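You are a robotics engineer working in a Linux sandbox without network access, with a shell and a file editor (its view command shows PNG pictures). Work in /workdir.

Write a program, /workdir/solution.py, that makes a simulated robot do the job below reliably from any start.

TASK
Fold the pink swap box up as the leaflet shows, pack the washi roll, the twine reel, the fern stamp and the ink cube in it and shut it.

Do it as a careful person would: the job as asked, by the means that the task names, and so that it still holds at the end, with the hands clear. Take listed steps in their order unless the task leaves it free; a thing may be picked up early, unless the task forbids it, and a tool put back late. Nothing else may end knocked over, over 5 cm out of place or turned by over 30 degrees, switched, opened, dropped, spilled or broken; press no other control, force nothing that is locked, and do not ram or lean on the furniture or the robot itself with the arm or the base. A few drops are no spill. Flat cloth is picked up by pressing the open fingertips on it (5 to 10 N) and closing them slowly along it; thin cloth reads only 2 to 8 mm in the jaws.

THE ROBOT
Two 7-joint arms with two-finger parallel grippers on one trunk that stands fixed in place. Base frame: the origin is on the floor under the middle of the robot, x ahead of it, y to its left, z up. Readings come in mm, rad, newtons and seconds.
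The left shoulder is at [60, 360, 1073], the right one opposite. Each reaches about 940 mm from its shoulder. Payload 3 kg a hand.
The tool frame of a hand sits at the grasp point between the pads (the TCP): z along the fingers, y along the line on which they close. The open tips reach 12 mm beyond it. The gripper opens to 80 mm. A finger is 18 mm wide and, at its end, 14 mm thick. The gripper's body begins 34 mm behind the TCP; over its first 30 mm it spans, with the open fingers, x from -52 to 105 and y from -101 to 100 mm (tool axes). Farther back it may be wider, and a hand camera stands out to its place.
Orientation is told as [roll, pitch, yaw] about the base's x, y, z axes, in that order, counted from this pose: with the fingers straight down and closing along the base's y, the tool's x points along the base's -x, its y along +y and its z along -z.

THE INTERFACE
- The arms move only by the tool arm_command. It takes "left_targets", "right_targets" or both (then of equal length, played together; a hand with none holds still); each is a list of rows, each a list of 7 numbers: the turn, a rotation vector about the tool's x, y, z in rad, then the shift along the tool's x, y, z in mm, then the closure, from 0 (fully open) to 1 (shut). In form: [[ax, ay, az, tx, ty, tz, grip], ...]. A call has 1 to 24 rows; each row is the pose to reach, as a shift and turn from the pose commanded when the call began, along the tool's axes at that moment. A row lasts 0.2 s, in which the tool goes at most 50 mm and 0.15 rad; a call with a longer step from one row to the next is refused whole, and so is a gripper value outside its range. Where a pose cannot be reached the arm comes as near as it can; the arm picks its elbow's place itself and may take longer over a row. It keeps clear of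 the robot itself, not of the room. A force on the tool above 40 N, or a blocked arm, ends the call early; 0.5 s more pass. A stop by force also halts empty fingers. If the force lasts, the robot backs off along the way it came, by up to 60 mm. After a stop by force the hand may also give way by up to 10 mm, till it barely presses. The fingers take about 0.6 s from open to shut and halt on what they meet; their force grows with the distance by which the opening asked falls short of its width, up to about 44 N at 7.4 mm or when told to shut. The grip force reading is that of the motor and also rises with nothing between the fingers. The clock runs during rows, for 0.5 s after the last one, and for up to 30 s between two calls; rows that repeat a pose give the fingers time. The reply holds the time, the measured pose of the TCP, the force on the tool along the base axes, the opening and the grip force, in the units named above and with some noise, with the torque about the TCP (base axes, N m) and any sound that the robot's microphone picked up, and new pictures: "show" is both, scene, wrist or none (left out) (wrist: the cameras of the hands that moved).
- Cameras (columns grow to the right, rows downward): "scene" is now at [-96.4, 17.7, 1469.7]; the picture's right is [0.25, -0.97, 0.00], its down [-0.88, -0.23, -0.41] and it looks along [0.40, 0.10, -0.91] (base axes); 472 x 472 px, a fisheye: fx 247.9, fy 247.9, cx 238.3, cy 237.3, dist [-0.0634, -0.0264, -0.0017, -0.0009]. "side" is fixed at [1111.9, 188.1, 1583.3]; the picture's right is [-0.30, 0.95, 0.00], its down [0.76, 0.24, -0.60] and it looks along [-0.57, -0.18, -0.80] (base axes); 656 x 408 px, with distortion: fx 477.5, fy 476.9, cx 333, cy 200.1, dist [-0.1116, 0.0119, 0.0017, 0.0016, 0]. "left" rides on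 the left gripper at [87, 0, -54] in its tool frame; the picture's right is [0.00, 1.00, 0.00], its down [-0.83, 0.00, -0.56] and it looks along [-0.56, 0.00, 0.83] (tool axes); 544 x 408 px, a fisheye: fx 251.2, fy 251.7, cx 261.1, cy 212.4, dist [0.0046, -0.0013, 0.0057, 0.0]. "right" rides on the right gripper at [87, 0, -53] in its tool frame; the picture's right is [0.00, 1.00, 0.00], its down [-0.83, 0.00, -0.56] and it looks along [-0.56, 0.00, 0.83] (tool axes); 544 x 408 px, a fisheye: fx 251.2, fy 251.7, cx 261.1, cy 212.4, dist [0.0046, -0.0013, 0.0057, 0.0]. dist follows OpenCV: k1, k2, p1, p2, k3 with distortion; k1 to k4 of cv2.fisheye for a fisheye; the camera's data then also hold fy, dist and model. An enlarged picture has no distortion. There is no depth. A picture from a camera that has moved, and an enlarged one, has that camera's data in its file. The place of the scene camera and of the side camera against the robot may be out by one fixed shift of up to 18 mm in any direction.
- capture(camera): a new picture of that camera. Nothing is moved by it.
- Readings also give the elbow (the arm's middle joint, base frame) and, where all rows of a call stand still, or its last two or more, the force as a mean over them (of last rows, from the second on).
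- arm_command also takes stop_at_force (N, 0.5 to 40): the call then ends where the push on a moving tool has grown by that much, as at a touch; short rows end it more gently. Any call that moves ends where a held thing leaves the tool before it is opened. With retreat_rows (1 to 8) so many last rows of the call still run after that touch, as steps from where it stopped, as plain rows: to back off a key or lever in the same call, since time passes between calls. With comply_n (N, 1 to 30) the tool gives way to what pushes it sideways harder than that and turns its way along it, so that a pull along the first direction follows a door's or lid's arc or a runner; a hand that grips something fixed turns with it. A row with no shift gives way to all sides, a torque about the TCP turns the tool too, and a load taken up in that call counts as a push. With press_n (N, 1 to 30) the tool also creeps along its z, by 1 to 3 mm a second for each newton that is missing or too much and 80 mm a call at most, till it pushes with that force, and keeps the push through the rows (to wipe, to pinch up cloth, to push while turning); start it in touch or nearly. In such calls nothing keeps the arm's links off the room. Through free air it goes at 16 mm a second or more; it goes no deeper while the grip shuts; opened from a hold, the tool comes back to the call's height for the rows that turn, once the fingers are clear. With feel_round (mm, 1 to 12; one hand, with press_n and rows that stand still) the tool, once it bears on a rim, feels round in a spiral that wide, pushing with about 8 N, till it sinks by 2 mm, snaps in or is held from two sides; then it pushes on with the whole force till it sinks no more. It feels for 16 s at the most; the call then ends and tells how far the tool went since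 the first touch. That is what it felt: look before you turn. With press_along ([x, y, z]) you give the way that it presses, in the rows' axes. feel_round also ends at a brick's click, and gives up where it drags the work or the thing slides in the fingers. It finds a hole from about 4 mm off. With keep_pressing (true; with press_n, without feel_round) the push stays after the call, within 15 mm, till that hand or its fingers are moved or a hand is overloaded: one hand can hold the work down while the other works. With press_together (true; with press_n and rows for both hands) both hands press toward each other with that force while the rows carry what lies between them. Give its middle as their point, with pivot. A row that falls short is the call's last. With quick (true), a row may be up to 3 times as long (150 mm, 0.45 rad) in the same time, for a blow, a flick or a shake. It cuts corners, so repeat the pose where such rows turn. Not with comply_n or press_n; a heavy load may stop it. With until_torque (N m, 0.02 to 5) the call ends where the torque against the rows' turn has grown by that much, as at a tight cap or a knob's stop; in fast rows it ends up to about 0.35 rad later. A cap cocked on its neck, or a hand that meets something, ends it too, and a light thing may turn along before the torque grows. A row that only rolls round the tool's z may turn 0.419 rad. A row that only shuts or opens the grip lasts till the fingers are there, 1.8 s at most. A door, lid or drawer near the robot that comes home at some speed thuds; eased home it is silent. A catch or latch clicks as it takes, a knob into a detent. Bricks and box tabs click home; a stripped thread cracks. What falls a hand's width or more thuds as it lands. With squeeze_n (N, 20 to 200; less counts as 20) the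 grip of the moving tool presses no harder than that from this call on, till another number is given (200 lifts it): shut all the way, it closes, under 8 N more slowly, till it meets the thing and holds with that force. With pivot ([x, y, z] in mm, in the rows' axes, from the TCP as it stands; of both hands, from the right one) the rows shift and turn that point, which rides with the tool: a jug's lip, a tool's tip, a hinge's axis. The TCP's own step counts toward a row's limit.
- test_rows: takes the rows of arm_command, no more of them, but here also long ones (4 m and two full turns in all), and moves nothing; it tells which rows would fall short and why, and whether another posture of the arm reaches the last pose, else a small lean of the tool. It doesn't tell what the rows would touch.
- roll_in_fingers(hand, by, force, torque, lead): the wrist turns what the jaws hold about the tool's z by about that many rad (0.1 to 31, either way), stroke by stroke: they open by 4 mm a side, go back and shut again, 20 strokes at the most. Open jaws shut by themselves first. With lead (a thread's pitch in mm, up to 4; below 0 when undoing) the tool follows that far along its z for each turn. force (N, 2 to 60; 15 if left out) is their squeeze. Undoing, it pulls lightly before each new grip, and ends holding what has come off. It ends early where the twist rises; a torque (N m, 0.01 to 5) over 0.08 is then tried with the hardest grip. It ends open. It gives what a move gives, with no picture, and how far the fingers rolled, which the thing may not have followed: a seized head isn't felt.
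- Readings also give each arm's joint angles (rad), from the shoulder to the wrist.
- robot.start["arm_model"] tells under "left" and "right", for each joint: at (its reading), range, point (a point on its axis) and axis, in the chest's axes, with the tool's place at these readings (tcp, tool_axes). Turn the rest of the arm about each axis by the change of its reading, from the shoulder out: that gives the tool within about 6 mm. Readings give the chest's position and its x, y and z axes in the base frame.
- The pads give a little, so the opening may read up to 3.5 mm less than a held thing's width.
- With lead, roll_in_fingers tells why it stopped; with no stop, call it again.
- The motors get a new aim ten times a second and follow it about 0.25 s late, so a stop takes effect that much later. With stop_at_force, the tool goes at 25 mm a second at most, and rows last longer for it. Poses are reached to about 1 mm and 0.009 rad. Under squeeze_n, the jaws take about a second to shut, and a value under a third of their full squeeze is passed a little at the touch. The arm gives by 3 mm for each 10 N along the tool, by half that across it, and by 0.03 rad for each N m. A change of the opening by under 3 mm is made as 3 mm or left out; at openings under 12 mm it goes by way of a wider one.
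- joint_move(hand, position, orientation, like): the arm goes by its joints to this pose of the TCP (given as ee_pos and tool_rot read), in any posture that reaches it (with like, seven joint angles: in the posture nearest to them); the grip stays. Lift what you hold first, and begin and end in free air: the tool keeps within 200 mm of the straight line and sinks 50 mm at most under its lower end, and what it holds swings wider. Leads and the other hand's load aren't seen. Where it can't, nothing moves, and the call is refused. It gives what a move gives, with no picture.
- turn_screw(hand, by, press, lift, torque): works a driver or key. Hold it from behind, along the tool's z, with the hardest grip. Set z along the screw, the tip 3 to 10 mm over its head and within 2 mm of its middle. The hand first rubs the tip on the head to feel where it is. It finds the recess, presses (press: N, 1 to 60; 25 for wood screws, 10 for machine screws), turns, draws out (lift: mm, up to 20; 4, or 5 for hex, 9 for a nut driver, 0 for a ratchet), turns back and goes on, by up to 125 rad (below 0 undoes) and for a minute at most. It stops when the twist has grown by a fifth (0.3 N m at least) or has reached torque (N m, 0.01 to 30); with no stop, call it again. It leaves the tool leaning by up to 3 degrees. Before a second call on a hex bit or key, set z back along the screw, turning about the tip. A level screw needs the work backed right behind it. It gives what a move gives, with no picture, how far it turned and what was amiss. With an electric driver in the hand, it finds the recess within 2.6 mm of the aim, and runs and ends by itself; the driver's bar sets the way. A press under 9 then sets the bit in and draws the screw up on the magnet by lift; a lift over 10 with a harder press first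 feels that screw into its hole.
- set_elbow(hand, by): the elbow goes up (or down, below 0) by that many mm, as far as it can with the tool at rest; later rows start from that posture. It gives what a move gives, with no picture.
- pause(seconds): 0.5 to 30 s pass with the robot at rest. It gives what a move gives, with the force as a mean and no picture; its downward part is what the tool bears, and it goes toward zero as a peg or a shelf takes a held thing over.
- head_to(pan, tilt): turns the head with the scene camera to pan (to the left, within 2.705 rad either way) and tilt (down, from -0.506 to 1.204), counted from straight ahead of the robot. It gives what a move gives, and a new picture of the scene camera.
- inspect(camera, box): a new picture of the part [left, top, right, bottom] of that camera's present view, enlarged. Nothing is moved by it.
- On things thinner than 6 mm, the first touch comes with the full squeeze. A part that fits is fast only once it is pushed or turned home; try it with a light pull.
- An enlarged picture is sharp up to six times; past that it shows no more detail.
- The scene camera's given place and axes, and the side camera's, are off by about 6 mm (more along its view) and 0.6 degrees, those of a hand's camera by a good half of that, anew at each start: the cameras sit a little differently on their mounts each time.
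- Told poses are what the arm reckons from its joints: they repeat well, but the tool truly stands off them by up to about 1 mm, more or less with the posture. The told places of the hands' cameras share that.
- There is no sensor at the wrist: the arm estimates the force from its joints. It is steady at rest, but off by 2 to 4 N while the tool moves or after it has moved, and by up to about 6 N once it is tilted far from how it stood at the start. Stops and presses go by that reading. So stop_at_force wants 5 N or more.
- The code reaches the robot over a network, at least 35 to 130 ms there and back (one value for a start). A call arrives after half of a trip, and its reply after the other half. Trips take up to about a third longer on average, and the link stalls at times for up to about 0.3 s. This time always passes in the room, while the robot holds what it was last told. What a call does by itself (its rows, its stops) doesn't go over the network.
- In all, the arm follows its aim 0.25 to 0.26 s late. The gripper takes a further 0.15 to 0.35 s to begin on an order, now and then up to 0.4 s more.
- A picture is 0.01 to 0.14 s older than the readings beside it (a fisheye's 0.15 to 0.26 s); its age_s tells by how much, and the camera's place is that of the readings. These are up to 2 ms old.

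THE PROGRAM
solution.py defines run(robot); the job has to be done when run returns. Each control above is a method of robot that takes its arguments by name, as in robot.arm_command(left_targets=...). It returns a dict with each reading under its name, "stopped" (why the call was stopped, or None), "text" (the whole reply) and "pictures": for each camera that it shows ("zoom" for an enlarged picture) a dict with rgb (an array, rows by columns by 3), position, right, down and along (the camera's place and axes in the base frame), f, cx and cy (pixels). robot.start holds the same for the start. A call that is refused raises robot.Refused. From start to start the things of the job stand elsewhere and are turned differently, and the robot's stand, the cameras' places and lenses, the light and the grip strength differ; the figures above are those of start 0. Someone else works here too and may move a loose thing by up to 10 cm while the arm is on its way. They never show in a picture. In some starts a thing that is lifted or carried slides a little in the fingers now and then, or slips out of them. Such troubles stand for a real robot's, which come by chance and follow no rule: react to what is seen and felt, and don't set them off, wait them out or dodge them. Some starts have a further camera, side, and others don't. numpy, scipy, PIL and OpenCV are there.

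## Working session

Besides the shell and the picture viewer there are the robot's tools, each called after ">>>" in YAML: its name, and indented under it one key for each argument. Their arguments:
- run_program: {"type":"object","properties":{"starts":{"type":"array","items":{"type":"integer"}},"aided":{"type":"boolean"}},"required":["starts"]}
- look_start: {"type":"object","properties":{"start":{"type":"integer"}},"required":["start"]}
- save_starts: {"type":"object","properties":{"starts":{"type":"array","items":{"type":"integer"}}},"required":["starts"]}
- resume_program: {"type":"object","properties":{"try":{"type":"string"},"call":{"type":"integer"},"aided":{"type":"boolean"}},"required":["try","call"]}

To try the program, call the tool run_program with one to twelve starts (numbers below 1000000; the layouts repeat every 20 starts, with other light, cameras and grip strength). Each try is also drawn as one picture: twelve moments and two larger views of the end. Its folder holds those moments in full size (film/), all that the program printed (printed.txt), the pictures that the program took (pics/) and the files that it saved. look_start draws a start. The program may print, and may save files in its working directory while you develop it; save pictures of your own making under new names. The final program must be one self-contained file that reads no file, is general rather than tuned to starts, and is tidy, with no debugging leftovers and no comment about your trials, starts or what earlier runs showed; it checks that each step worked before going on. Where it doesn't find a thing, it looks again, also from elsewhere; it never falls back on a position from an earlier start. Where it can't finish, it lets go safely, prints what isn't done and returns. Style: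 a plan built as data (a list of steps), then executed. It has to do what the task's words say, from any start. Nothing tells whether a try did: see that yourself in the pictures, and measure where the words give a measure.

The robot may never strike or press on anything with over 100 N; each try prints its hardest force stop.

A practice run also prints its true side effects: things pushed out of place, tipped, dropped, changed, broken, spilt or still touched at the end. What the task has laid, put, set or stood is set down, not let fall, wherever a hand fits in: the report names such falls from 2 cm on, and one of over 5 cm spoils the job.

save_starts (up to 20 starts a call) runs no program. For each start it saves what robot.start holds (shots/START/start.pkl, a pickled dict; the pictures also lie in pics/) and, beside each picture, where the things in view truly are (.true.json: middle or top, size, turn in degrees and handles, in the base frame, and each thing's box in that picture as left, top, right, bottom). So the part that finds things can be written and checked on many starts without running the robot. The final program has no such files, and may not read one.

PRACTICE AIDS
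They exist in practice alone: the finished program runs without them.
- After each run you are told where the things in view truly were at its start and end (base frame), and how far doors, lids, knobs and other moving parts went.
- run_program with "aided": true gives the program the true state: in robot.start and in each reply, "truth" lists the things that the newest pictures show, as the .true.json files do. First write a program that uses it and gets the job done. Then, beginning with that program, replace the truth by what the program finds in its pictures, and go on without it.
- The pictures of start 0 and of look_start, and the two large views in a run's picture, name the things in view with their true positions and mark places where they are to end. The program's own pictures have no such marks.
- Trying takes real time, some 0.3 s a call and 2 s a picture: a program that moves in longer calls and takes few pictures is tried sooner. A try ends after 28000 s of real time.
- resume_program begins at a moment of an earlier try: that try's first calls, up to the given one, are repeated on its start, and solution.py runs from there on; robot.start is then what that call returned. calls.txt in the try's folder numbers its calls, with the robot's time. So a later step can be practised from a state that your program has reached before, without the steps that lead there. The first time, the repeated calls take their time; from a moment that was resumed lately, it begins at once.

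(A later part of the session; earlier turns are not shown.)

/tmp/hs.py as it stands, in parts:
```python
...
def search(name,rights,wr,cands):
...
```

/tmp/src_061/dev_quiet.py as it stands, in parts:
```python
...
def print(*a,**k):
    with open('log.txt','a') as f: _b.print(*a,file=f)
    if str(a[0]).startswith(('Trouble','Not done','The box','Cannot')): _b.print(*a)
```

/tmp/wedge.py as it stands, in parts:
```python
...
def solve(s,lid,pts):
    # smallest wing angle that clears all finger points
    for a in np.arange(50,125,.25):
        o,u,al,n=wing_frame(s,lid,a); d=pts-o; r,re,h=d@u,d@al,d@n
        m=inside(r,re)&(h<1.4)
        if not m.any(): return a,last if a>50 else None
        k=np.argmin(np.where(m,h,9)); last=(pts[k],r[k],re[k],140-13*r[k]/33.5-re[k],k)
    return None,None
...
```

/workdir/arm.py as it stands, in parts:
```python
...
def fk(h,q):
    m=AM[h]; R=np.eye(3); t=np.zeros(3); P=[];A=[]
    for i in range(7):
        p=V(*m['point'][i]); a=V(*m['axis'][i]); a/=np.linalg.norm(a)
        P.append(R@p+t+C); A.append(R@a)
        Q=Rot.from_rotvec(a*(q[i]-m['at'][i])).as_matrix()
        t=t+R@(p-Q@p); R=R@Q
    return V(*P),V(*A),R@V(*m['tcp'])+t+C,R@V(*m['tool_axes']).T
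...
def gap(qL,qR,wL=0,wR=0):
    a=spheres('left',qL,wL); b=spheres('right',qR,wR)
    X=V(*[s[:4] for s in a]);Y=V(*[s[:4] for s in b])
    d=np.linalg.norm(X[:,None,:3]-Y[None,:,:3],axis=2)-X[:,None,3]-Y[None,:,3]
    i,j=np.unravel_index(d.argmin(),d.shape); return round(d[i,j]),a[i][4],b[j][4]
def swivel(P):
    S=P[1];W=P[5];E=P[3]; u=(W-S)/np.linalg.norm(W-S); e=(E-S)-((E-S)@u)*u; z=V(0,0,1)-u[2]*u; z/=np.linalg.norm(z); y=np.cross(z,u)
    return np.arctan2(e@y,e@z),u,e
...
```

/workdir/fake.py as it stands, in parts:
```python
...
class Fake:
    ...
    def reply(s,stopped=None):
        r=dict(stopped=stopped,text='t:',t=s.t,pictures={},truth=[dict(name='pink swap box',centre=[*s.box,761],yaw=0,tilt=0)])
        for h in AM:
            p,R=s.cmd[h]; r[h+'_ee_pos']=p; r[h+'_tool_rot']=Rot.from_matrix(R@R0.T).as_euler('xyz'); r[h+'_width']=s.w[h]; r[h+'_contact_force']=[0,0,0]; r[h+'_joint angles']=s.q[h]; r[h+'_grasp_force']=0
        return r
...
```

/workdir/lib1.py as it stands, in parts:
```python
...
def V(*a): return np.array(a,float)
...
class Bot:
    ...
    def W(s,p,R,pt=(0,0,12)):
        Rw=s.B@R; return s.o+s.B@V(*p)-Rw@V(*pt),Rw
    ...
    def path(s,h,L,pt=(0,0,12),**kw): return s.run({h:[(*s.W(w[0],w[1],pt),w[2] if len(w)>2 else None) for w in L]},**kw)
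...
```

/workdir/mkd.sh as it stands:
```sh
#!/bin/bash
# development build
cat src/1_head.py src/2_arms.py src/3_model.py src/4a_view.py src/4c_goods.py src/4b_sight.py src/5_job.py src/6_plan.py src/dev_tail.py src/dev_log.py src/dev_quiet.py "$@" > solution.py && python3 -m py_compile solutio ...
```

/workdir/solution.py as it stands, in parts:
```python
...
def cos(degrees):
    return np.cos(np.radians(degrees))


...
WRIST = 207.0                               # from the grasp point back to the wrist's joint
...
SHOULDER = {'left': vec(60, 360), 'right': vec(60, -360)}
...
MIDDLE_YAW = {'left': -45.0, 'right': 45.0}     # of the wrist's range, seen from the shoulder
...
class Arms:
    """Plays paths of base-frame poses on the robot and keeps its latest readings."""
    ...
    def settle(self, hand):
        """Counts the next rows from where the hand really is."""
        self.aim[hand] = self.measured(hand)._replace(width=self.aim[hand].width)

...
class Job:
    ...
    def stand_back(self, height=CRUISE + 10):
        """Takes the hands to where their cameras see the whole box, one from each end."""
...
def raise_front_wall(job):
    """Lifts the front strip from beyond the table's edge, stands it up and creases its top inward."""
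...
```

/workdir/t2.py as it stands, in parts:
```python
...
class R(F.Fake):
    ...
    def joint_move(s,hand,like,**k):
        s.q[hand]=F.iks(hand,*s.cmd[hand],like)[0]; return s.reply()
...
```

```bash
cd /workdir; cat > /tmp/sm.py <<'E'
import sys; sys.path.insert(0,'/workdir')
from arm import *
np.set_printoptions(precision=2,suppress=True,linewidth=200)
def manifold(h,q,n=30):
    P,A,p,R=fk(h,q); out=[]
    for sg in(1,-1):
        qq=V(*q); prev=None; L=[]
        for i in range(n):
            P,A,x,Rx=fk(h,qq); J=np.r_[np.cross(A,x-P).T/300,A.T]; nn=np.linalg.svd(J)[2][-1]
            if prev is None: nn*=sg
            elif nn@prev<0: nn=-nn
            prev=nn; qq=qq+0.1*nn
            for _ in range(3):
                P,A,x,Rx=fk(h,qq); e=np.r_[(p-x)/300,Rot.from_matrix(R@Rx.T).as_rotvec()]; J=np.r_[np.cross(A,x-P).T/300,A.T]; qq=qq+np.linalg.pinv(J)@e
            L.append(qq.copy())
        out=(L[::-1]+[V(*q)] if sg==1 else out+L)
    return out
if __name__=='__main__':
  for q in ([0.25,0.60,0.61,2.32,1.84,-0.02,-2.68],[0.62,0.50,0.36,2.22,0.81,0.12,-1.44]):
    print('---')
    for qq in manifold('right',q,36)[::3]:
        P=fk('right',qq)[0]; print(qq,'sw %.0f'%(swivel(P)[0]/D),P[3].round())
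E
python3 /tmp/sm.py
```

```text
---
[ 0.05  0.73  0.43  2.21  4.11 -0.14 -5.3 ] sw -17 [ 324. -313. 1259.]
[ 0.07  0.73  0.43  2.17  3.92 -0.16 -5.08] sw -17 [ 323. -306. 1259.]
[ 0.09  0.73  0.45  2.13  3.72 -0.17 -4.86] sw -18 [ 322. -300. 1258.]
[ 0.1   0.74  0.49  2.1   3.52 -0.17 -4.63] sw -19 [ 322. -296. 1258.]
[ 0.1   0.74  0.53  2.09  3.32 -0.17 -4.41] sw -20 [ 321. -293. 1258.]
[ 0.1   0.74  0.57  2.08  3.13 -0.18 -4.19] sw -22 [ 319. -290. 1259.]
[ 0.09  0.74  0.61  2.09  2.93 -0.17 -3.97] sw -23 [ 318. -288. 1260.]
[ 0.09  0.74  0.66  2.11  2.73 -0.17 -3.75] sw -25 [ 316. -286. 1263.]
[ 0.09  0.73  0.7   2.14  2.53 -0.17 -3.53] sw -26 [ 313. -285. 1266.]
[ 0.09  0.72  0.72  2.18  2.34 -0.16 -3.31] sw -27 [ 309. -283. 1270.]
[ 0.1   0.7   0.74  2.22  2.15 -0.14 -3.08] sw -26 [ 304. -280. 1275.]
[ 0.14  0.66  0.71  2.27  1.97 -0.1  -2.86] sw -24 [ 294. -273. 1284.]
[ 0.25  0.6   0.61  2.32  1.84 -0.02 -2.68] sw -19 [ 275. -256. 1296.]
[ 0.43  0.54  0.44  2.35  1.8   0.08 -2.57] sw -13 [ 251. -235. 1306.]
[ 0.62  0.5   0.24  2.36  1.79  0.17 -2.51] sw -7 [ 229. -215. 1312.]
[ 0.82  0.48  0.05  2.38  1.8   0.25 -2.46] sw -1 [ 207. -196. 1315.]
[ 1.03  0.49 -0.15  2.39  1.81  0.33 -2.42] sw 4 [ 185. -179. 1314.]
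[ 1.23  0.51 -0.35  2.4   1.83  0.42 -2.39] sw 10 [ 161. -161. 1311.]
[ 1.43  0.55 -0.55  2.41  1.85  0.51 -2.34] sw 16 [ 135. -142. 1305.]
[ 1.62  0.63 -0.73  2.42  1.88  0.62 -2.3 ] sw 24 [ 104. -122. 1292.]
[ 1.79  0.74 -0.89  2.43  1.92  0.76 -2.25] sw 33 [  68. -101. 1271.]
[ 1.94  0.89 -1.02  2.45  1.97  0.91 -2.18] sw 43 [  29.  -81. 1240.]
[ 2.06  1.06 -1.12  2.46  2.04  1.07 -2.11] sw 55 [ -11.  -66. 1197.]
[ 2.15  1.25 -1.19  2.48  2.11  1.23 -2.03] sw 67 [ -46.  -59. 1144.]
[ 2.24  1.44 -1.23  2.5   2.2   1.39 -1.94] sw 79 [ -74.  -63. 1085.]
---
[-0.39  1.27  1.22  2.14 -1.59  0.68  0.17] sw -66 [ 376. -407. 1139.]
[-0.31  1.1   1.11  2.14 -1.46  0.51  0.16] sw -55 [ 367. -382. 1184.]
[-0.22  0.95  1.    2.15 -1.31  0.37  0.12] sw -44 [ 352. -354. 1220.]
[-0.11  0.83  0.88  2.17 -1.14  0.25  0.04] sw -36 [ 335. -327. 1247.]
[-0.01  0.75  0.78  2.2  -0.95  0.16 -0.08] sw -29 [ 318. -305. 1266.]
[ 0.07  0.68  0.71  2.23 -0.73  0.1  -0.24] sw -25 [ 304. -288. 1278.]
[ 0.15  0.64  0.66  2.26 -0.51  0.07 -0.41] sw -22 [ 291. -275. 1287.]
[ 0.21  0.61  0.63  2.28 -0.28  0.05 -0.58] sw -20 [ 280. -264. 1294.]
[ 0.27  0.58  0.6   2.28 -0.06  0.04 -0.77] sw -19 [ 270. -254. 1299.]
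[ 0.33  0.56  0.57  2.28  0.17  0.04 -0.95] sw -17 [ 260. -244. 1304.]
[ 0.4   0.54  0.53  2.27  0.4   0.05 -1.12] sw -15 [ 249. -234. 1307.]
[ 0.5   0.52  0.46  2.25  0.61  0.08 -1.29] sw -13 [ 237. -222. 1311.]
[ 0.62  0.5   0.36  2.22  0.81  0.12 -1.44] sw -10 [ 222. -209. 1313.]
[ 0.77  0.48  0.22  2.2   0.98  0.17 -1.56] sw -6 [ 204. -195. 1315.]
[ 0.94  0.48  0.04  2.18  1.12  0.23 -1.64] sw -1 [ 186. -181. 1316.]
[ 1.12  0.49 -0.14  2.16  1.23  0.3  -1.7 ] sw 4 [ 166. -167. 1314.]
[ 1.31  0.51 -0.34  2.15  1.33  0.38 -1.75] sw 9 [ 144. -153. 1311.]
[ 1.49  0.55 -0.53  2.14  1.42  0.47 -1.78] sw 16 [ 120. -137. 1304.]
[ 1.66  0.63 -0.72  2.14  1.51  0.57 -1.79] sw 23 [  93. -121. 1293.]
[ 1.82  0.73 -0.9   2.14  1.6   0.69 -1.79] sw 32 [  62. -103. 1275.]
[ 1.95  0.87 -1.06  2.14  1.69  0.84 -1.78] sw 42 [  29.  -85. 1247.]
[ 2.04  1.03 -1.19  2.15  1.79  1.   -1.75] sw 53 [  -3.  -70. 1209.]
[ 2.12  1.21 -1.29  2.16  1.9   1.16 -1.71] sw 65 [ -30.  -59. 1162.]
[ 2.17  1.41 -1.38  2.17  2.    1.32 -1.66] sw 77 [ -50.  -54. 1109.]
[ 2.2   1.61 -1.45  2.19  2.12  1.48 -1.59] sw 90 [ -60.  -57. 1051.]
```

```bash
cd /workdir; grep -n -B14 -A6 'passed its limit' runs/065_start129/trace.txt | cut -c1-200; python3 - <<'E'
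from arm import *
qL=[0.18, 0.41, 0.12, 2.36, 0.09, 0.65, -2.87];qR=[0.53, 0.57, 0.56, 2.2, -1.48, 0.7, -0.88]
print(gap(qL,qR,68,0)); print(swivel(fk('left',qL)[0])[0]/D,swivel(fk('right',qR)[0])[0]/D)
print(fk('left',qL)[0].round(),fk('right',qR)[0].round())
print(gap([0.19, 0.42, 0.12, 2.36, 0.09, 0.65, -2.87],[0.46, 0.4, 0.64, 2.26, -1.29, 0.69, -1.04],68,0))
print(gap([0.95, 0.43, -0.59, 2.49, 1.4, 0.59, -2.48],[0.13, 0.89, 1.0, 1.76, 2.32, -0.58, -3.27],60,0))
print(gap([-0.21, 0.4, 0.52, 2.56, 0.94, 0.21, -2.22],[0.19, 0.92, 0.94, 1.69, 2.38, -0.56, -3.35],60,0))
E
grep -h -B1 -A1 'passed its limit' runs/0[56]*/trace.txt | cut -c1-170 | head -60
```

```text
90-201.0 stand_back:927 l [ 35.3 240.  160.1] F[ 1.9 -0.8 -0.7] w80.0 
91-201.9 stand_back:927 r [-24.4 -55.1 149.5] F[-1.9 -0.4 -1.7] w76.0 
92-204.0 stand_back:927 r [  -1.  -179.3  159.5] F[-1.7 -0.1  1.1] w80.0 
93-== fold the near side up
94-210.5 fold_flap:1144 r [-144.2 -129.6  150. ] F[-1.4 -1.9  0.6] w0.0 
95-211.7 fold_flap:1144 r [-143.9 -129.9   90.1] F[-1.5 -1.4  0.3] w0.0 
96-216.0 fold_flap:1145 l [ 29.4  38.  149.3] F[ 0.9  1.4 -0.6] w68.0 
97-217.1 fold_flap:1145 l [29.2 37.9 59.6] F[0.7 1.1 0. ] w68.0 
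98-218.5 fold_flap:1145 l [30.4 37.2 10.1] F[-0.3  1.9  0.7] w68.0 
99-220.0 fold_flap:1145 l [30.2 37.2  5.9] F[-0.4  0.6  0.2] w68.0 stopped in row 5 (left hand): the force on the tool changed by as much
100-222.0 fold_flap:1145 l [30.4 37.1  5.5] F[-7.6  2.9 22.2] w68.0 
101-223.1 fold_flap:1146 r [-134.6  -56.5   23. ] F[-1.2 -2.5  1.1] w0.0 
102-224.4 fold_flap:1147 r [-134.8  -56.3  -22. ] F[ 0.6 -2.   2.1] w0.0 
103-225.4 fold_flap:1152 r [-117.6  -56.   -22.4] F[-2.  -0.8  0.7] w0.0 
104:228.7 fold_flap:1157 r [-94.2 -56.4  26. ] F[-2.5 -1.1 -1. ] w0.0 stopped in row 14 (left hand): the force on the tool passed its limit 
105-229.9 let_go:949 r [-93.9 -56.1  92.7] F[-1.  -0.9  0.9] w0.0 right hand out of reach, approached as far as the arm can: row 3 (row 3: the arm would meet the other arm; short by 8.0 mm and 0.0 rad
106-231.6 let_go:949 l [ 33.5  36.8 149.7] F[ 0.2  0.1 -1.9] w68.0 
107-232.8 stand_back:925 r [-94.  -56.2 149.9] F[-0.8 -2.2 -0.8] w0.0 
108-236.3 stand_back:927 l [ 39.5 240.3 160.5] F[ 0.9  1.2 -1. ] w80.0 
109-239.9 stand_back:927 r [   0.1 -179.7  159.6] F[-0.7 -0.3 -0.9] w80.0 
110-246.5 fold_flap:1144 r [-143.7 -129.9  150.3] F[0.2 1.6 0.4] w0.0 
(75, 'j6', 'cam')
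2.7719517678460126 -16.8443438015934
[[  60.  360. 1073.]
 [  60.  360. 1073.]
 [ 184.  337. 1363.]
 [ 256.  314. 1330.]
 [ 460.  237. 1003.]
 [ 460.  237. 1003.]
 [ 511.  216.  877.]] [[  60. -360. 1073.]
 [  60. -360. 1073.]
 [ 207. -274. 1339.]
 [ 236. -206. 1301.]
 [ 286.   44. 1003.]
 [ 286.   44. 1003.]
 [ 288.  113.  883.]]
(30, 'j6', 'cam')
(20, 'fore', 'j6')
(29, 'j6', 'j6')
539.7 lock_front_wall:1223 r [ -0.1 -62.9  52. ] F[-2.5 -4.7 16.4] w35.1 
541.2 lock_front_wall:1223 r [  0.1 -62.4  46.8] F[ 0.  -1.6  3.2] w32.1 stopped in row 5 (right hand): the force on the tool passed its limit 
543.0 let_go:925 l [ 11.9 105.  149.4] F[-1.9 -0.   0.1] w59.8 
--
577.8 lock_front_wall:1223 r [ -0.3 -76.6  50.4] F[-0.1 -2.1  3.4] w59.1 
578.9 lock_front_wall:1223 r [ -0.5 -73.1  48.6] F[0.2 1.2 2.8] w46.4 stopped in row 3 (right hand): the force on the tool passed its limit 
580.6 let_go:925 l [ 12.  103.7 149.6] F[-1.   0.8 -0.8] w59.8 
--
594.3 seat_front_wall:1267 r [ -0.2 -58.6  37.1] F[0.4 5.4 7.6] w0.0 
596.0 seat_front_wall:1270 r [ -0.7 -60.4  65.9] F[ 0.3 -2.3  1. ] w0.0 stopped in row 5 (left hand): the force on the tool passed its limit a
597.8 let_go:931 l [ 12.5 102.4 149.7] F[-0.2 -1.   0.2] w59.7 
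--
530.6 lock_front_wall:1253 r [ -0.  -72.2  22.9] F[-3.5  4.   1. ] w15.5 
531.8 lock_front_wall:1253 r [ -0.2 -76.3  20.8] F[-3.3 -0.6 -0.7] w9.5 stopped in row 4 (left hand): the force on the tool passed its limit a
533.4 let_go:934 r [ -0.4 -75.3  21.3] F[-3.  -0.1 -0.8] w19.5 
--
365.1 drag_blank:1040 r [  11.8 -102.9    2.9] F[-2.7 -3.4 11.4] w59.6 
366.5 drag_blank:1042 l [ 21.6 148.8   3.2] F[ 0.6 -0.3  0.4] w79.6 r [  18.  -102.3    3. ] F[ 0.1 -1.2 -0.9] w59.6 stopped in row 4 (left hand): the force on the tool p
368.3 let_go:935 l [ 21.4 149.6 150.5] F[ 0.2 -0.3 -1.2] w79.6 
--
1156.9 guide_wings_in:1445 l [ 59.2 154.8 149.6] F[-1.1 -0.9  1.9] w79.6 
1158.1 guide_wings_in:1445 l [ 58.7 153.9  74.9] F[-0.3 -0.5  2.3] w79.6 stopped in row 3 (left hand): the force on the tool passed its limit a
1159.5 let_go:935 l [ 59.2 154.3 150.6] F[-0.5 -2.  -0.3] w79.6 
--
225.4 fold_flap:1152 r [-117.6  -56.   -22.4] F[-2.  -0.8  0.7] w0.0 
228.7 fold_flap:1157 r [-94.2 -56.4  26. ] F[-2.5 -1.1 -1. ] w0.0 stopped in row 14 (left hand): the force on the tool passed its limit 
229.9 let_go:949 r [-93.9 -56.1  92.7] F[-1.  -0.9  0.9] w0.0 right hand out of reach, approached as far as the arm can: row 3 (row 3: the arm would meet the other arm; s
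--
36.6 survey:1014 l [10.4 19.9 57.8] F[-0.6 -2.   0.4] w80.0 
38.3 survey:1014 l [10.6 20.  13.3] F[-1.6 -0.4  0.7] w80.0 stopped in row 4 (left hand): the force on the tool passed its limit a
40.1 let_go:949 l [ 10.   19.7 150.6] F[2.2 0.  1.2] w80.0 
```

```bash
cd /workdir; ./mkr.py 065_start131 v14 "raise the front wall"; cat >> solution.py <<'E'

def posture(job,hand,inward):
    a=job.arms; j=a.reply[f'{hand}_joint angles']
    reach=a.aim[hand].position[:2]-WRIST*a.aim[hand].axes[:2,2]-SHOULDER[hand]
    heading=np.arctan2(reach[1],reach[0])*np.sign(MIDDLE_YAW[hand])
    like=[float(v) for v in (heading+inward,j[1],-inward,j[3],0,max(j[5],0.5),j[6]+j[4]*np.cos(j[5]))]
    t=a.reply['t']
    a.reply=a.robot.joint_move(hand=hand,like=like,position=list(a.reply[f'{hand}_ee_pos']),orientation=list(a.reply[f'{hand}_tool_rot']))
    a.settle(hand); TRACE.append(f'like {np.round(like,2).tolist()} -> {a.reply[hand+"_joint angles"]} {a.reply["t"]-t:.1f}s')
def carry_out(job,st):
    _u=Arms.untwist
    for inward in (0,0.3,0.6):
        Arms.untwist=lambda self,hand: posture(job,hand,inward if hand=='right' else 0)
        TRACE.append(f'== inward {inward}')
        try: raise_front_wall(job)
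        except Trouble as t: print('Trouble',t)
        job.stand_back()
    return False
E
```

```text
(no output)
```

>>> resume_program:
  try: "065_start131"
  call: 281
  aided: true

```text
start 131: the program ran to its end; ended at 639 s after 67 calls; force stops 0; side effects: none; picture: runs/067_start131/film.png
truly, at the start (base frame, mm): pink swap box middle [555.0, 222.0, 761.0], turned -7.0 degrees; washi roll middle [569.0, -139.0, 774.0], turned -112.0 degrees; pink swap box inside top [555.0, 223.0, 763.0], turned -7.0 degrees; twine reel middle [538.0, -213.0, 779.0], turned -112.0 degrees; fern stamp middle [495.0, -108.0, 775.0], turned -108.0 degrees; ink cube middle [464.0, -182.0, 774.0], turned -117.0 degrees; box leaflet middle [755.0, 238.0, 883.0], turned -90.0 degrees; pink swap box right side middle [649.0, 210.0, 761.0], turned to 0.0 degrees (shut 90.0, open 0.0); pink swap box right back ear middle [662.0, 309.0, 761.0], turned to 0.0 degrees (shut 90.0, open 0.0); pink swap box back wall middle [567.0, 322.0, 761.0], turned to -0.0 degrees (shut 90.0, open 0.0); pink swap box right front ear middle [636.0, 108.0, 761.0], turned to -0.0 degrees (shut 90.0, open 0.0); pink swap box front wall middle [542.0, 122.0, 761.0], turned to -0.0 degrees (shut 90.0, open 0.0); pink swap box right lid wing middle [665.0, 408.0, 761.0], turned to 0.0 degrees (shut 90.0, open 0.0); pink swap box wall top middle [539.0, 97.0, 761.0], turned to 0.0 degrees (shut 90.0, open 0.0); pink swap box left side middle [460.0, 233.0, 761.0], turned to 0.0 degrees (shut 90.0, open 0.0); pink swap box lid middle [579.0, 416.0, 761.0], turned to 0.0 degrees (shut 90.0, open 0.0)
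truly, at the end (base frame, mm): pink swap box middle [449.0, 172.0, 762.0], turned -2.0 degrees; washi roll middle [569.0, -139.0, 774.0], turned -112.0 degrees; pink swap box inside top [449.0, 174.0, 763.0], turned -2.0 degrees; twine reel middle [538.0, -213.0, 779.0], turned -112.0 degrees; fern stamp middle [495.0, -108.0, 775.0], turned -108.0 degrees; ink cube middle [464.0, -182.0, 774.0], turned -117.0 degrees; pink swap box inner wall middle [446.0, 69.0, 818.0], turned to 6.9 degrees (shut 90.0, open 0.0); pink swap box wall top middle [446.0, 62.0, 794.0], turned to 57.7 degrees (shut 90.0, open 0.0); pink swap box lid middle [454.0, 368.0, 761.0], turned to 0.0 degrees (shut 90.0, open 0.0); pink swap box lid flap middle [457.0, 459.0, 762.0], turned to 0.0 degrees (shut 90.0, open 0.0); pink swap box front wall middle [446.0, 77.0, 776.0], turned to 42.3 degrees (shut 90.0, open 0.0); pink swap box right lid wing middle [540.0, 369.0, 762.0], turned to 0.2 degrees (shut 90.0, open 0.0); pink swap box left front ear middle [397.0, 97.0, 786.0], turned to 87.3 degrees (shut 90.0, open 0.0); pink swap box right front ear middle [496.0, 93.0, 786.0], turned to 86.3 degrees (shut 90.0, open 0.0); pink swap box left lid wing middle [369.0, 373.0, 762.0], turned to 0.0 degrees (shut 90.0, open 0.0); pink swap box right back ear middle [503.0, 248.0, 785.0], turned to 85.9 degrees (shut 90.0, open 0.0)
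truly, parts that move: pink swap box right side turns from 90 (shut) to 0 (open) degrees: 0 at the start, 0 to 90.2 on the way, 83.8 at the end; pink swap box right back ear turns from 90 (shut) to 0 (open) degrees: 0 at the start, 0 to 89.5 on the way, 85.9 at the end; pink swap box back wall turns from 90 (shut) to 0 (open) degrees: -0 at the start, -0 to -0 on the way, -0 at the end; pink swap box right front ear turns from 90 (shut) to 0 (open) degrees: -0 at the start, -0 to 92.3 on the way, 86.3 at the end; pink swap box front wall turns from 90 (shut) to 0 (open) degrees: -0 at the start, -0 to 83.4 on the way, 42.3 at the end; pink swap box right lid wing turns from 90 (shut) to 0 (open) degrees: 0 at the start, 0 to 0.2 on the way, 0.2 at the end; pink swap box wall top turns from 90 (shut) to 0 (open) degrees: 0 at the start, 0 to 98.7 on the way, 57.7 at the end; pink swap box left side turns from 90 (shut) to 0 (open) degrees: 0 at the start, 0 to 89.8 on the way, 83 at the end
Not done raise the front wall
```

```bash
cd /workdir; cat runs/067_start131/trace.txt | sed 's/F\[[^]]*\]//; s/ m2:[0-9]*//; s/stopped in.*//' | cut -c1-150
```

```text
== inward 0
500.9 r [ -63.4 -192.1  150. ]  w0.0 q0.15,-0.06,0.67,2.63,1.00,0.39,-1.63 
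like [0.66, -0.06, 0.0, 2.63, 0.0, 0.5, -0.71] -> [1.192, -0.056, -0.372, 2.641, 0.909, 0.351, -1.569] 2.6s
504.9 r [ -63.8 -192.3   55.4]  w0.0 q1.24,0.27,-0.37,2.52,1.52,0.35,-2.11 
506.7 l [ 20.2  43.4 149.6]  w60.1 q0.98,-0.13,-0.72,2.66,0.55,0.56,-1.79 
like [0.16, -0.13, 0.0, 2.66, 0.0, 0.56, -1.32] -> [0.742, -0.11, -0.476, 2.649, 0.602, 0.574, -1.829] 1.4s
509.3 l [19.5 43.6 60.2]  w60.1 q0.75,0.19,-0.43,2.58,1.09,0.50,-2.25 
510.7 l [20.1 44.1 11.9]  w60.1 q0.70,0.36,-0.35,2.51,1.30,0.50,-2.44 
512.4 l [20.  44.1  6.9]  w60.1 q0.69,0.37,-0.34,2.51,1.32,0.50,-2.45 
514.4 l [20.3 44.   6. ]  w60.2 q0.69,0.38,-0.34,2.50,1.33,0.49,-2.46 
515.6 r [ -63.4 -190.   -19.4]  w0.0 q1.19,0.51,-0.32,2.39,1.83,0.41,-2.39 
516.6 r [ -64.3 -172.6  -18.5]  w0.0 q1.20,0.52,-0.30,2.36,1.81,0.39,-2.35 
521.6 r [-35.5 -86.3  82.6]  w0.0 q1.30,0.38,-0.37,2.27,1.24,0.38,-1.72 
524.8 r [-35.5 -51.2  50.7]  w0.0 q1.27,0.51,-0.30,2.15,1.31,0.37,-1.74 
533.4 r [ -35.3 -135.9   96.1]  w0.0 q1.26,0.26,-0.39,2.40,1.22,0.38,-1.77 
535.4 l [ 20.7  45.  144. ]  w60.1 q0.71,-0.09,-0.45,2.65,0.65,0.57,-1.87 
536.6 r [ -35.  -136.   150.3]  w0.0 q1.29,0.11,-0.45,2.45,0.93,0.41,-1.53 
537.6 l [ 20.9  44.5 149.9]  w60.1 q0.71,-0.10,-0.45,2.65,0.62,0.58,-1.85 
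539.4 l [ 34.2 240.5 159.5]  w80.0 q0.38,-0.14,-0.50,2.62,-0.12,0.64,-1.61 
like [-0.11, -0.14, 0.0, 2.62, 0.0, 0.64, -1.71] -> [-0.087, -0.126, -0.03, 2.627, -0.007, 0.641, -1.693] 1.7s
542.7 r [  -0.2 -180.1  159.8]  w80.0 q1.34,0.14,-0.60,2.32,0.12,0.70,-0.90 
like [0.74, 0.14, 0.0, 2.32, 0.0, 0.7, -0.81] -> [0.766, 0.112, -0.026, 2.325, 0.0, 0.7, -0.82] 1.8s
== inward 0.3
546.7 r [ -63.5 -191.8  149.6]  w0.0 q0.79,-0.05,0.04,2.64,0.93,0.36,-1.58 
like [0.96, -0.05, -0.3, 2.64, 0.0, 0.5, -0.71] -> [1.068, -0.051, -0.243, 2.642, 0.909, 0.346, -1.567] 1.6s
549.7 r [ -63.3 -191.5   56.7]  w0.0 q1.04,0.25,-0.17,2.52,1.48,0.30,-2.09 
551.5 l [ 19.7  44.2 150. ]  w60.0 q0.20,-0.09,0.07,2.64,0.68,0.62,-1.89 
like [0.16, -0.09, 0.0, 2.64, 0.0, 0.62, -1.33] -> [0.738, -0.106, -0.476, 2.646, 0.606, 0.586, -1.838] 1.7s
554.4 l [19.8 44.5 61. ]  w60.0 q0.75,0.19,-0.42,2.58,1.07,0.51,-2.24 
555.8 l [19.4 43.6 11.3]  w60.0 q0.69,0.36,-0.34,2.52,1.30,0.49,-2.43 
557.6 l [19.6 44.4  6.5]  w60.0 q0.69,0.37,-0.34,2.51,1.32,0.49,-2.45 
559.6 l [20.1 43.6  6. ]  w60.3 q0.69,0.38,-0.33,2.50,1.33,0.48,-2.46 
561.0 r [ -63.9 -190.8  -18.8]  w0.0 q1.00,0.48,-0.13,2.38,1.81,0.33,-2.42 
562.0 r [ -64.1 -173.4  -19.3]  w0.0 q1.02,0.50,-0.12,2.35,1.79,0.31,-2.37 
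567.0 r [-36.6 -87.2  82.4]  w0.0 q1.11,0.36,-0.16,2.29,1.15,0.32,-1.67 
570.0 r [-35.5 -50.7  52.9]  w0.0 q1.12,0.49,-0.14,2.16,1.22,0.30,-1.70 
578.6 r [ -35.7 -136.4   95.7]  w0.0 q1.06,0.24,-0.18,2.41,1.16,0.33,-1.74 
580.4 l [ 19.5  44.5 142.8]  w60.0 q0.70,-0.09,-0.44,2.65,0.66,0.57,-1.87 
581.6 r [ -35.5 -136.5  149.5]  w0.0 q1.09,0.10,-0.23,2.46,0.89,0.38,-1.50 
582.6 l [ 19.4  44.8 150.3]  w60.0 q0.70,-0.11,-0.43,2.65,0.63,0.58,-1.84 
584.4 l [ 34.5 240.1 159.7]  w80.0 q0.36,-0.14,-0.49,2.62,-0.12,0.65,-1.62 
like [-0.11, -0.14, 0.0, 2.62, 0.0, 0.65, -1.71] -> [-0.059, -0.124, -0.056, 2.623, -0.017, 0.642, -1.688] 1.6s
587.6 r [   0.1 -180.1  159.8]  w80.0 q1.12,0.12,-0.38,2.32,0.07,0.71,-0.86 
like [1.04, 0.12, -0.3, 2.32, 0.0, 0.71, -0.81] -> [1.009, 0.119, -0.267, 2.32, 0.049, 0.709, -0.846] 1.2s
== inward 0.6
590.4 r [ -63.2 -192.9  149.9]  w0.0 q1.02,-0.05,-0.20,2.64,0.91,0.35,-1.57 
like [1.26, -0.05, -0.6, 2.64, 0.0, 0.5, -0.72] -> [2.028, -0.188, -1.243, 2.686, 0.574, 0.237, -1.337] 2.5s
595.0 r [ -63.9 -192.5   56. ]  w0.0 q2.86,-0.46,-2.23,2.68,-0.13,-0.07,-0.89 
596.9 l [ 19.7  44.4 149.8]  w60.0 q0.23,-0.09,0.04,2.64,0.69,0.61,-1.89 
like [0.16, -0.09, 0.0, 2.64, 0.0, 0.61, -1.33] -> [0.742, -0.108, -0.48, 2.648, 0.611, 0.583, -1.84] 1.7s
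599.9 l [19.9 44.1 60.7]  w60.0 q0.75,0.19,-0.43,2.58,1.07,0.51,-2.24 
601.3 l [20.  43.9 12.7]  w60.0 q0.69,0.35,-0.34,2.52,1.31,0.50,-2.45 
603.1 l [19.6 44.1  6.4]  w60.0 q0.69,0.37,-0.34,2.51,1.33,0.50,-2.47 
605.1 l [20.  44.   6.1]  w60.7 q0.68,0.38,-0.33,2.50,1.33,0.49,-2.47 
608.7 r [ -63.6 -189.6  -18.8]  w0.0 q2.36,-1.40,-2.06,2.42,-1.89,0.69,0.14 
609.7 r [ -63.3 -173.2  -18.5]  w0.0 q2.41,-1.41,-2.05,2.39,-1.89,0.70,0.16 
614.7 r [-35.3 -86.7  83.4]  w0.0 q2.57,-1.37,-1.80,2.25,-1.61,0.84,0.13 
617.7 r [-35.4 -50.3  54. ]  w0.0 q2.70,-1.41,-1.86,2.14,-1.67,0.80,0.17 
626.3 r [ -35.4 -136.4   96.5]  w0.0 q2.41,-1.33,-1.77,2.37,-1.58,0.83,0.07 
628.1 l [ 19.9  43.8 143.8]  w60.0 q0.71,-0.09,-0.44,2.65,0.65,0.57,-1.87 
629.4 r [ -35.4 -136.2  150.1]  w0.0 q2.37,-1.31,-1.63,2.40,-1.46,0.90,0.05 
630.4 l [ 19.9  43.2 149.3]  w60.0 q0.70,-0.10,-0.44,2.65,0.63,0.58,-1.85 
632.3 l [ 34.7 240.6 160.1]  w80.0 q0.37,-0.14,-0.49,2.62,-0.12,0.65,-1.61 
like [-0.11, -0.14, 0.0, 2.62, 0.0, 0.65, -1.7] -> [-0.047, -0.124, -0.07, 2.621, -0.021, 0.644, -1.681] 1.7s
635.6 r [   0.5 -179.8  160.1]  w80.0 q2.48,-1.12,-1.57,2.22,-1.20,1.30,-0.05 
```

```bash
cd /workdir; cat > /tmp/mn.py <<'E'
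import sys,re; sys.path.insert(0,'/workdir')
from arm import *
np.set_printoptions(precision=2,suppress=True,linewidth=200)
def follow(h,q,q1,wts,scale,k=0,n=25):
    p0,R0_=fk(h,q)[2:]; p1,R1=fk(h,q1)[2:]; rv=Rot.from_matrix(R1@R0_.T).as_rotvec(); q=V(*q); W=np.diag(wts)
    for s in np.linspace(0,1,n+1)[1:]:
        p=p0+(p1-p0)*s; R=Rot.from_rotvec(rv*s).as_matrix()@R0_
        for _ in range(3):
            P,A,x,Rx=fk(h,q); e=np.r_[(p-x)/scale,Rot.from_matrix(R@Rx.T).as_rotvec()]; J=np.r_[np.cross(A,x-P).T/scale,A.T]
            q=q+W@J.T@np.linalg.solve(J@W@J.T+1e-6*np.eye(6),e)
    return q
last={}
for f in sys.argv[1:]:
  for l in open(f):
    m=re.match(r'like .*-> (\[.*\])',l)
    if m: last[h]=eval(m.group(1)); continue
    m=re.search(r' ([lr]) \[.* q([-0-9.,]+)',l)
    if not m: continue
    h={'l':'left','r':'right'}[m.group(1)]; q=eval(m.group(2))
    if h in last and np.abs(V(*q)-last[h]).max()>.15:
        r=follow(h,last[h],q,[1]*7,300); print(h[0],V(*last[h])[[0,1,2]],'->',V(*q),'minnorm j3 %.2f'%r[2],'d %.2f'%(r[2]-q[2]))
    last[h]=q
E
python3 /tmp/mn.py runs/066_start131/trace.txt runs/067_start131/trace.txt | head -60
```

```text
r [ 0.16 -0.07  0.67] -> [ 0.15  0.32  0.72  2.54  1.26  0.09 -1.99] minnorm j3 0.72 d 0.00
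l [ 0.99 -0.13 -0.73] -> [ 1.    0.23 -0.68  2.57  1.14  0.56 -2.28] minnorm j3 -0.68 d 0.00
l [ 1.    0.23 -0.68] -> [ 0.96  0.41 -0.61  2.5   1.38  0.6  -2.47] minnorm j3 -0.59 d 0.02
r [0.15 0.32 0.72] -> [ 0.25  0.6   0.61  2.32  1.84 -0.02 -2.68] minnorm j3 0.65 d 0.04
r [0.26 0.63 0.64] -> [ 0.59  0.36  0.35  2.33  0.85  0.18 -1.47] minnorm j3 0.30 d -0.05
r [0.62 0.5  0.36] -> [ 0.44  0.26  0.43  2.44  0.93  0.22 -1.6 ] minnorm j3 0.43 d 0.00
l [ 0.95  0.43 -0.59] -> [ 1.   -0.1  -0.74  2.65  0.61  0.56 -1.85] minnorm j3 -0.78 d -0.04
r [0.44 0.26 0.43] -> [ 0.46  0.1   0.39  2.47  0.8   0.34 -1.44] minnorm j3 0.39 d -0.00
l [ 0.99 -0.13 -0.73] -> [ 0.63 -0.17 -0.76  2.62 -0.2   0.67 -1.55] minnorm j3 -0.74 d 0.02
r [0.46 0.1  0.39] -> [ 0.51  0.12  0.23  2.32 -0.04  0.71 -0.79] minnorm j3 0.22 d -0.01
r [0.51 0.12 0.23] -> [ 0.15 -0.06  0.67  2.63  1.    0.39 -1.63] minnorm j3 0.29 d -0.38
r [ 1.19 -0.06 -0.37] -> [ 1.24  0.27 -0.37  2.52  1.52  0.35 -2.11] minnorm j3 -0.31 d 0.06
l [ 0.63 -0.17 -0.76] -> [ 0.98 -0.13 -0.72  2.66  0.55  0.56 -1.79] minnorm j3 -0.75 d -0.03
l [ 0.74 -0.11 -0.48] -> [ 0.75  0.19 -0.43  2.58  1.09  0.5  -2.25] minnorm j3 -0.43 d -0.00
l [ 0.75  0.19 -0.43] -> [ 0.7   0.36 -0.35  2.51  1.3   0.5  -2.44] minnorm j3 -0.36 d -0.01
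r [ 1.24  0.27 -0.37] -> [ 1.19  0.51 -0.32  2.39  1.83  0.41 -2.39] minnorm j3 -0.33 d -0.01
r [ 1.2   0.52 -0.3 ] -> [ 1.3   0.38 -0.37  2.27  1.24  0.38 -1.72] minnorm j3 -0.37 d -0.00
r [ 1.27  0.51 -0.3 ] -> [ 1.26  0.26 -0.39  2.4   1.22  0.38 -1.77] minnorm j3 -0.38 d 0.01
l [ 0.69  0.38 -0.34] -> [ 0.71 -0.09 -0.45  2.65  0.65  0.57 -1.87] minnorm j3 -0.48 d -0.03
r [ 1.26  0.26 -0.39] -> [ 1.29  0.11 -0.45  2.45  0.93  0.41 -1.53] minnorm j3 -0.46 d -0.01
l [ 0.71 -0.1  -0.45] -> [ 0.38 -0.14 -0.5   2.62 -0.12  0.64 -1.61] minnorm j3 -0.52 d -0.02
r [ 1.29  0.11 -0.45] -> [ 1.34  0.14 -0.6   2.32  0.12  0.7  -0.9 ] minnorm j3 -0.63 d -0.03
r [ 0.77  0.11 -0.03] -> [ 0.79 -0.05  0.04  2.64  0.93  0.36 -1.58] minnorm j3 0.03 d -0.01
r [ 1.07 -0.05 -0.24] -> [ 1.04  0.25 -0.17  2.52  1.48  0.3  -2.09] minnorm j3 -0.18 d -0.01
l [-0.09 -0.13 -0.03] -> [ 0.2  -0.09  0.07  2.64  0.68  0.62 -1.89] minnorm j3 0.08 d 0.01
l [ 0.74 -0.11 -0.48] -> [ 0.75  0.19 -0.42  2.58  1.07  0.51 -2.24] minnorm j3 -0.42 d -0.00
l [ 0.75  0.19 -0.42] -> [ 0.69  0.36 -0.34  2.52  1.3   0.49 -2.43] minnorm j3 -0.35 d -0.01
r [ 1.04  0.25 -0.17] -> [ 1.    0.48 -0.13  2.38  1.81  0.33 -2.42] minnorm j3 -0.15 d -0.02
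r [ 1.02  0.5  -0.12] -> [ 1.11  0.36 -0.16  2.29  1.15  0.32 -1.67] minnorm j3 -0.20 d -0.04
r [ 1.12  0.49 -0.14] -> [ 1.06  0.24 -0.18  2.41  1.16  0.33 -1.74] minnorm j3 -0.20 d -0.02
l [ 0.69  0.38 -0.33] -> [ 0.7  -0.09 -0.44  2.65  0.66  0.57 -1.87] minnorm j3 -0.47 d -0.03
r [ 1.06  0.24 -0.18] -> [ 1.09  0.1  -0.23  2.46  0.89  0.38 -1.5 ] minnorm j3 -0.24 d -0.01
l [ 0.7  -0.11 -0.43] -> [ 0.36 -0.14 -0.49  2.62 -0.12  0.65 -1.62] minnorm j3 -0.51 d -0.02
r [ 1.09  0.1  -0.23] -> [ 1.12  0.12 -0.38  2.32  0.07  0.71 -0.86] minnorm j3 -0.40 d -0.02
r [ 1.01  0.12 -0.27] -> [ 1.02 -0.05 -0.2   2.64  0.91  0.35 -1.57] minnorm j3 -0.22 d -0.02
r [ 2.03 -0.19 -1.24] -> [ 2.86 -0.46 -2.23  2.68 -0.13 -0.07 -0.89] minnorm j3 -2.15 d 0.08
l [-0.06 -0.12 -0.06] -> [ 0.23 -0.09  0.04  2.64  0.69  0.61 -1.89] minnorm j3 0.05 d 0.01
l [ 0.74 -0.11 -0.48] -> [ 0.75  0.19 -0.43  2.58  1.07  0.51 -2.24] minnorm j3 -0.43 d -0.00
l [ 0.75  0.19 -0.43] -> [ 0.69  0.35 -0.34  2.52  1.31  0.5  -2.45] minnorm j3 -0.36 d -0.02
r [ 2.86 -0.46 -2.23] -> [ 2.36 -1.4  -2.06  2.42 -1.89  0.69  0.14] minnorm j3 -2.54 d -0.48
r [ 2.41 -1.41 -2.05] -> [ 2.57 -1.37 -1.8   2.25 -1.61  0.84  0.13] minnorm j3 -1.80 d 0.00
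r [ 2.7  -1.41 -1.86] -> [ 2.41 -1.33 -1.77  2.37 -1.58  0.83  0.07] minnorm j3 -1.77 d -0.00
l [ 0.68  0.38 -0.33] -> [ 0.71 -0.09 -0.44  2.65  0.65  0.57 -1.87] minnorm j3 -0.46 d -0.02
l [ 0.7  -0.1  -0.44] -> [ 0.37 -0.14 -0.49  2.62 -0.12  0.65 -1.61] minnorm j3 -0.51 d -0.02
r [ 2.37 -1.31 -1.63] -> [ 2.48 -1.12 -1.57  2.22 -1.2   1.3  -0.05] minnorm j3 -1.57 d 0.00
```

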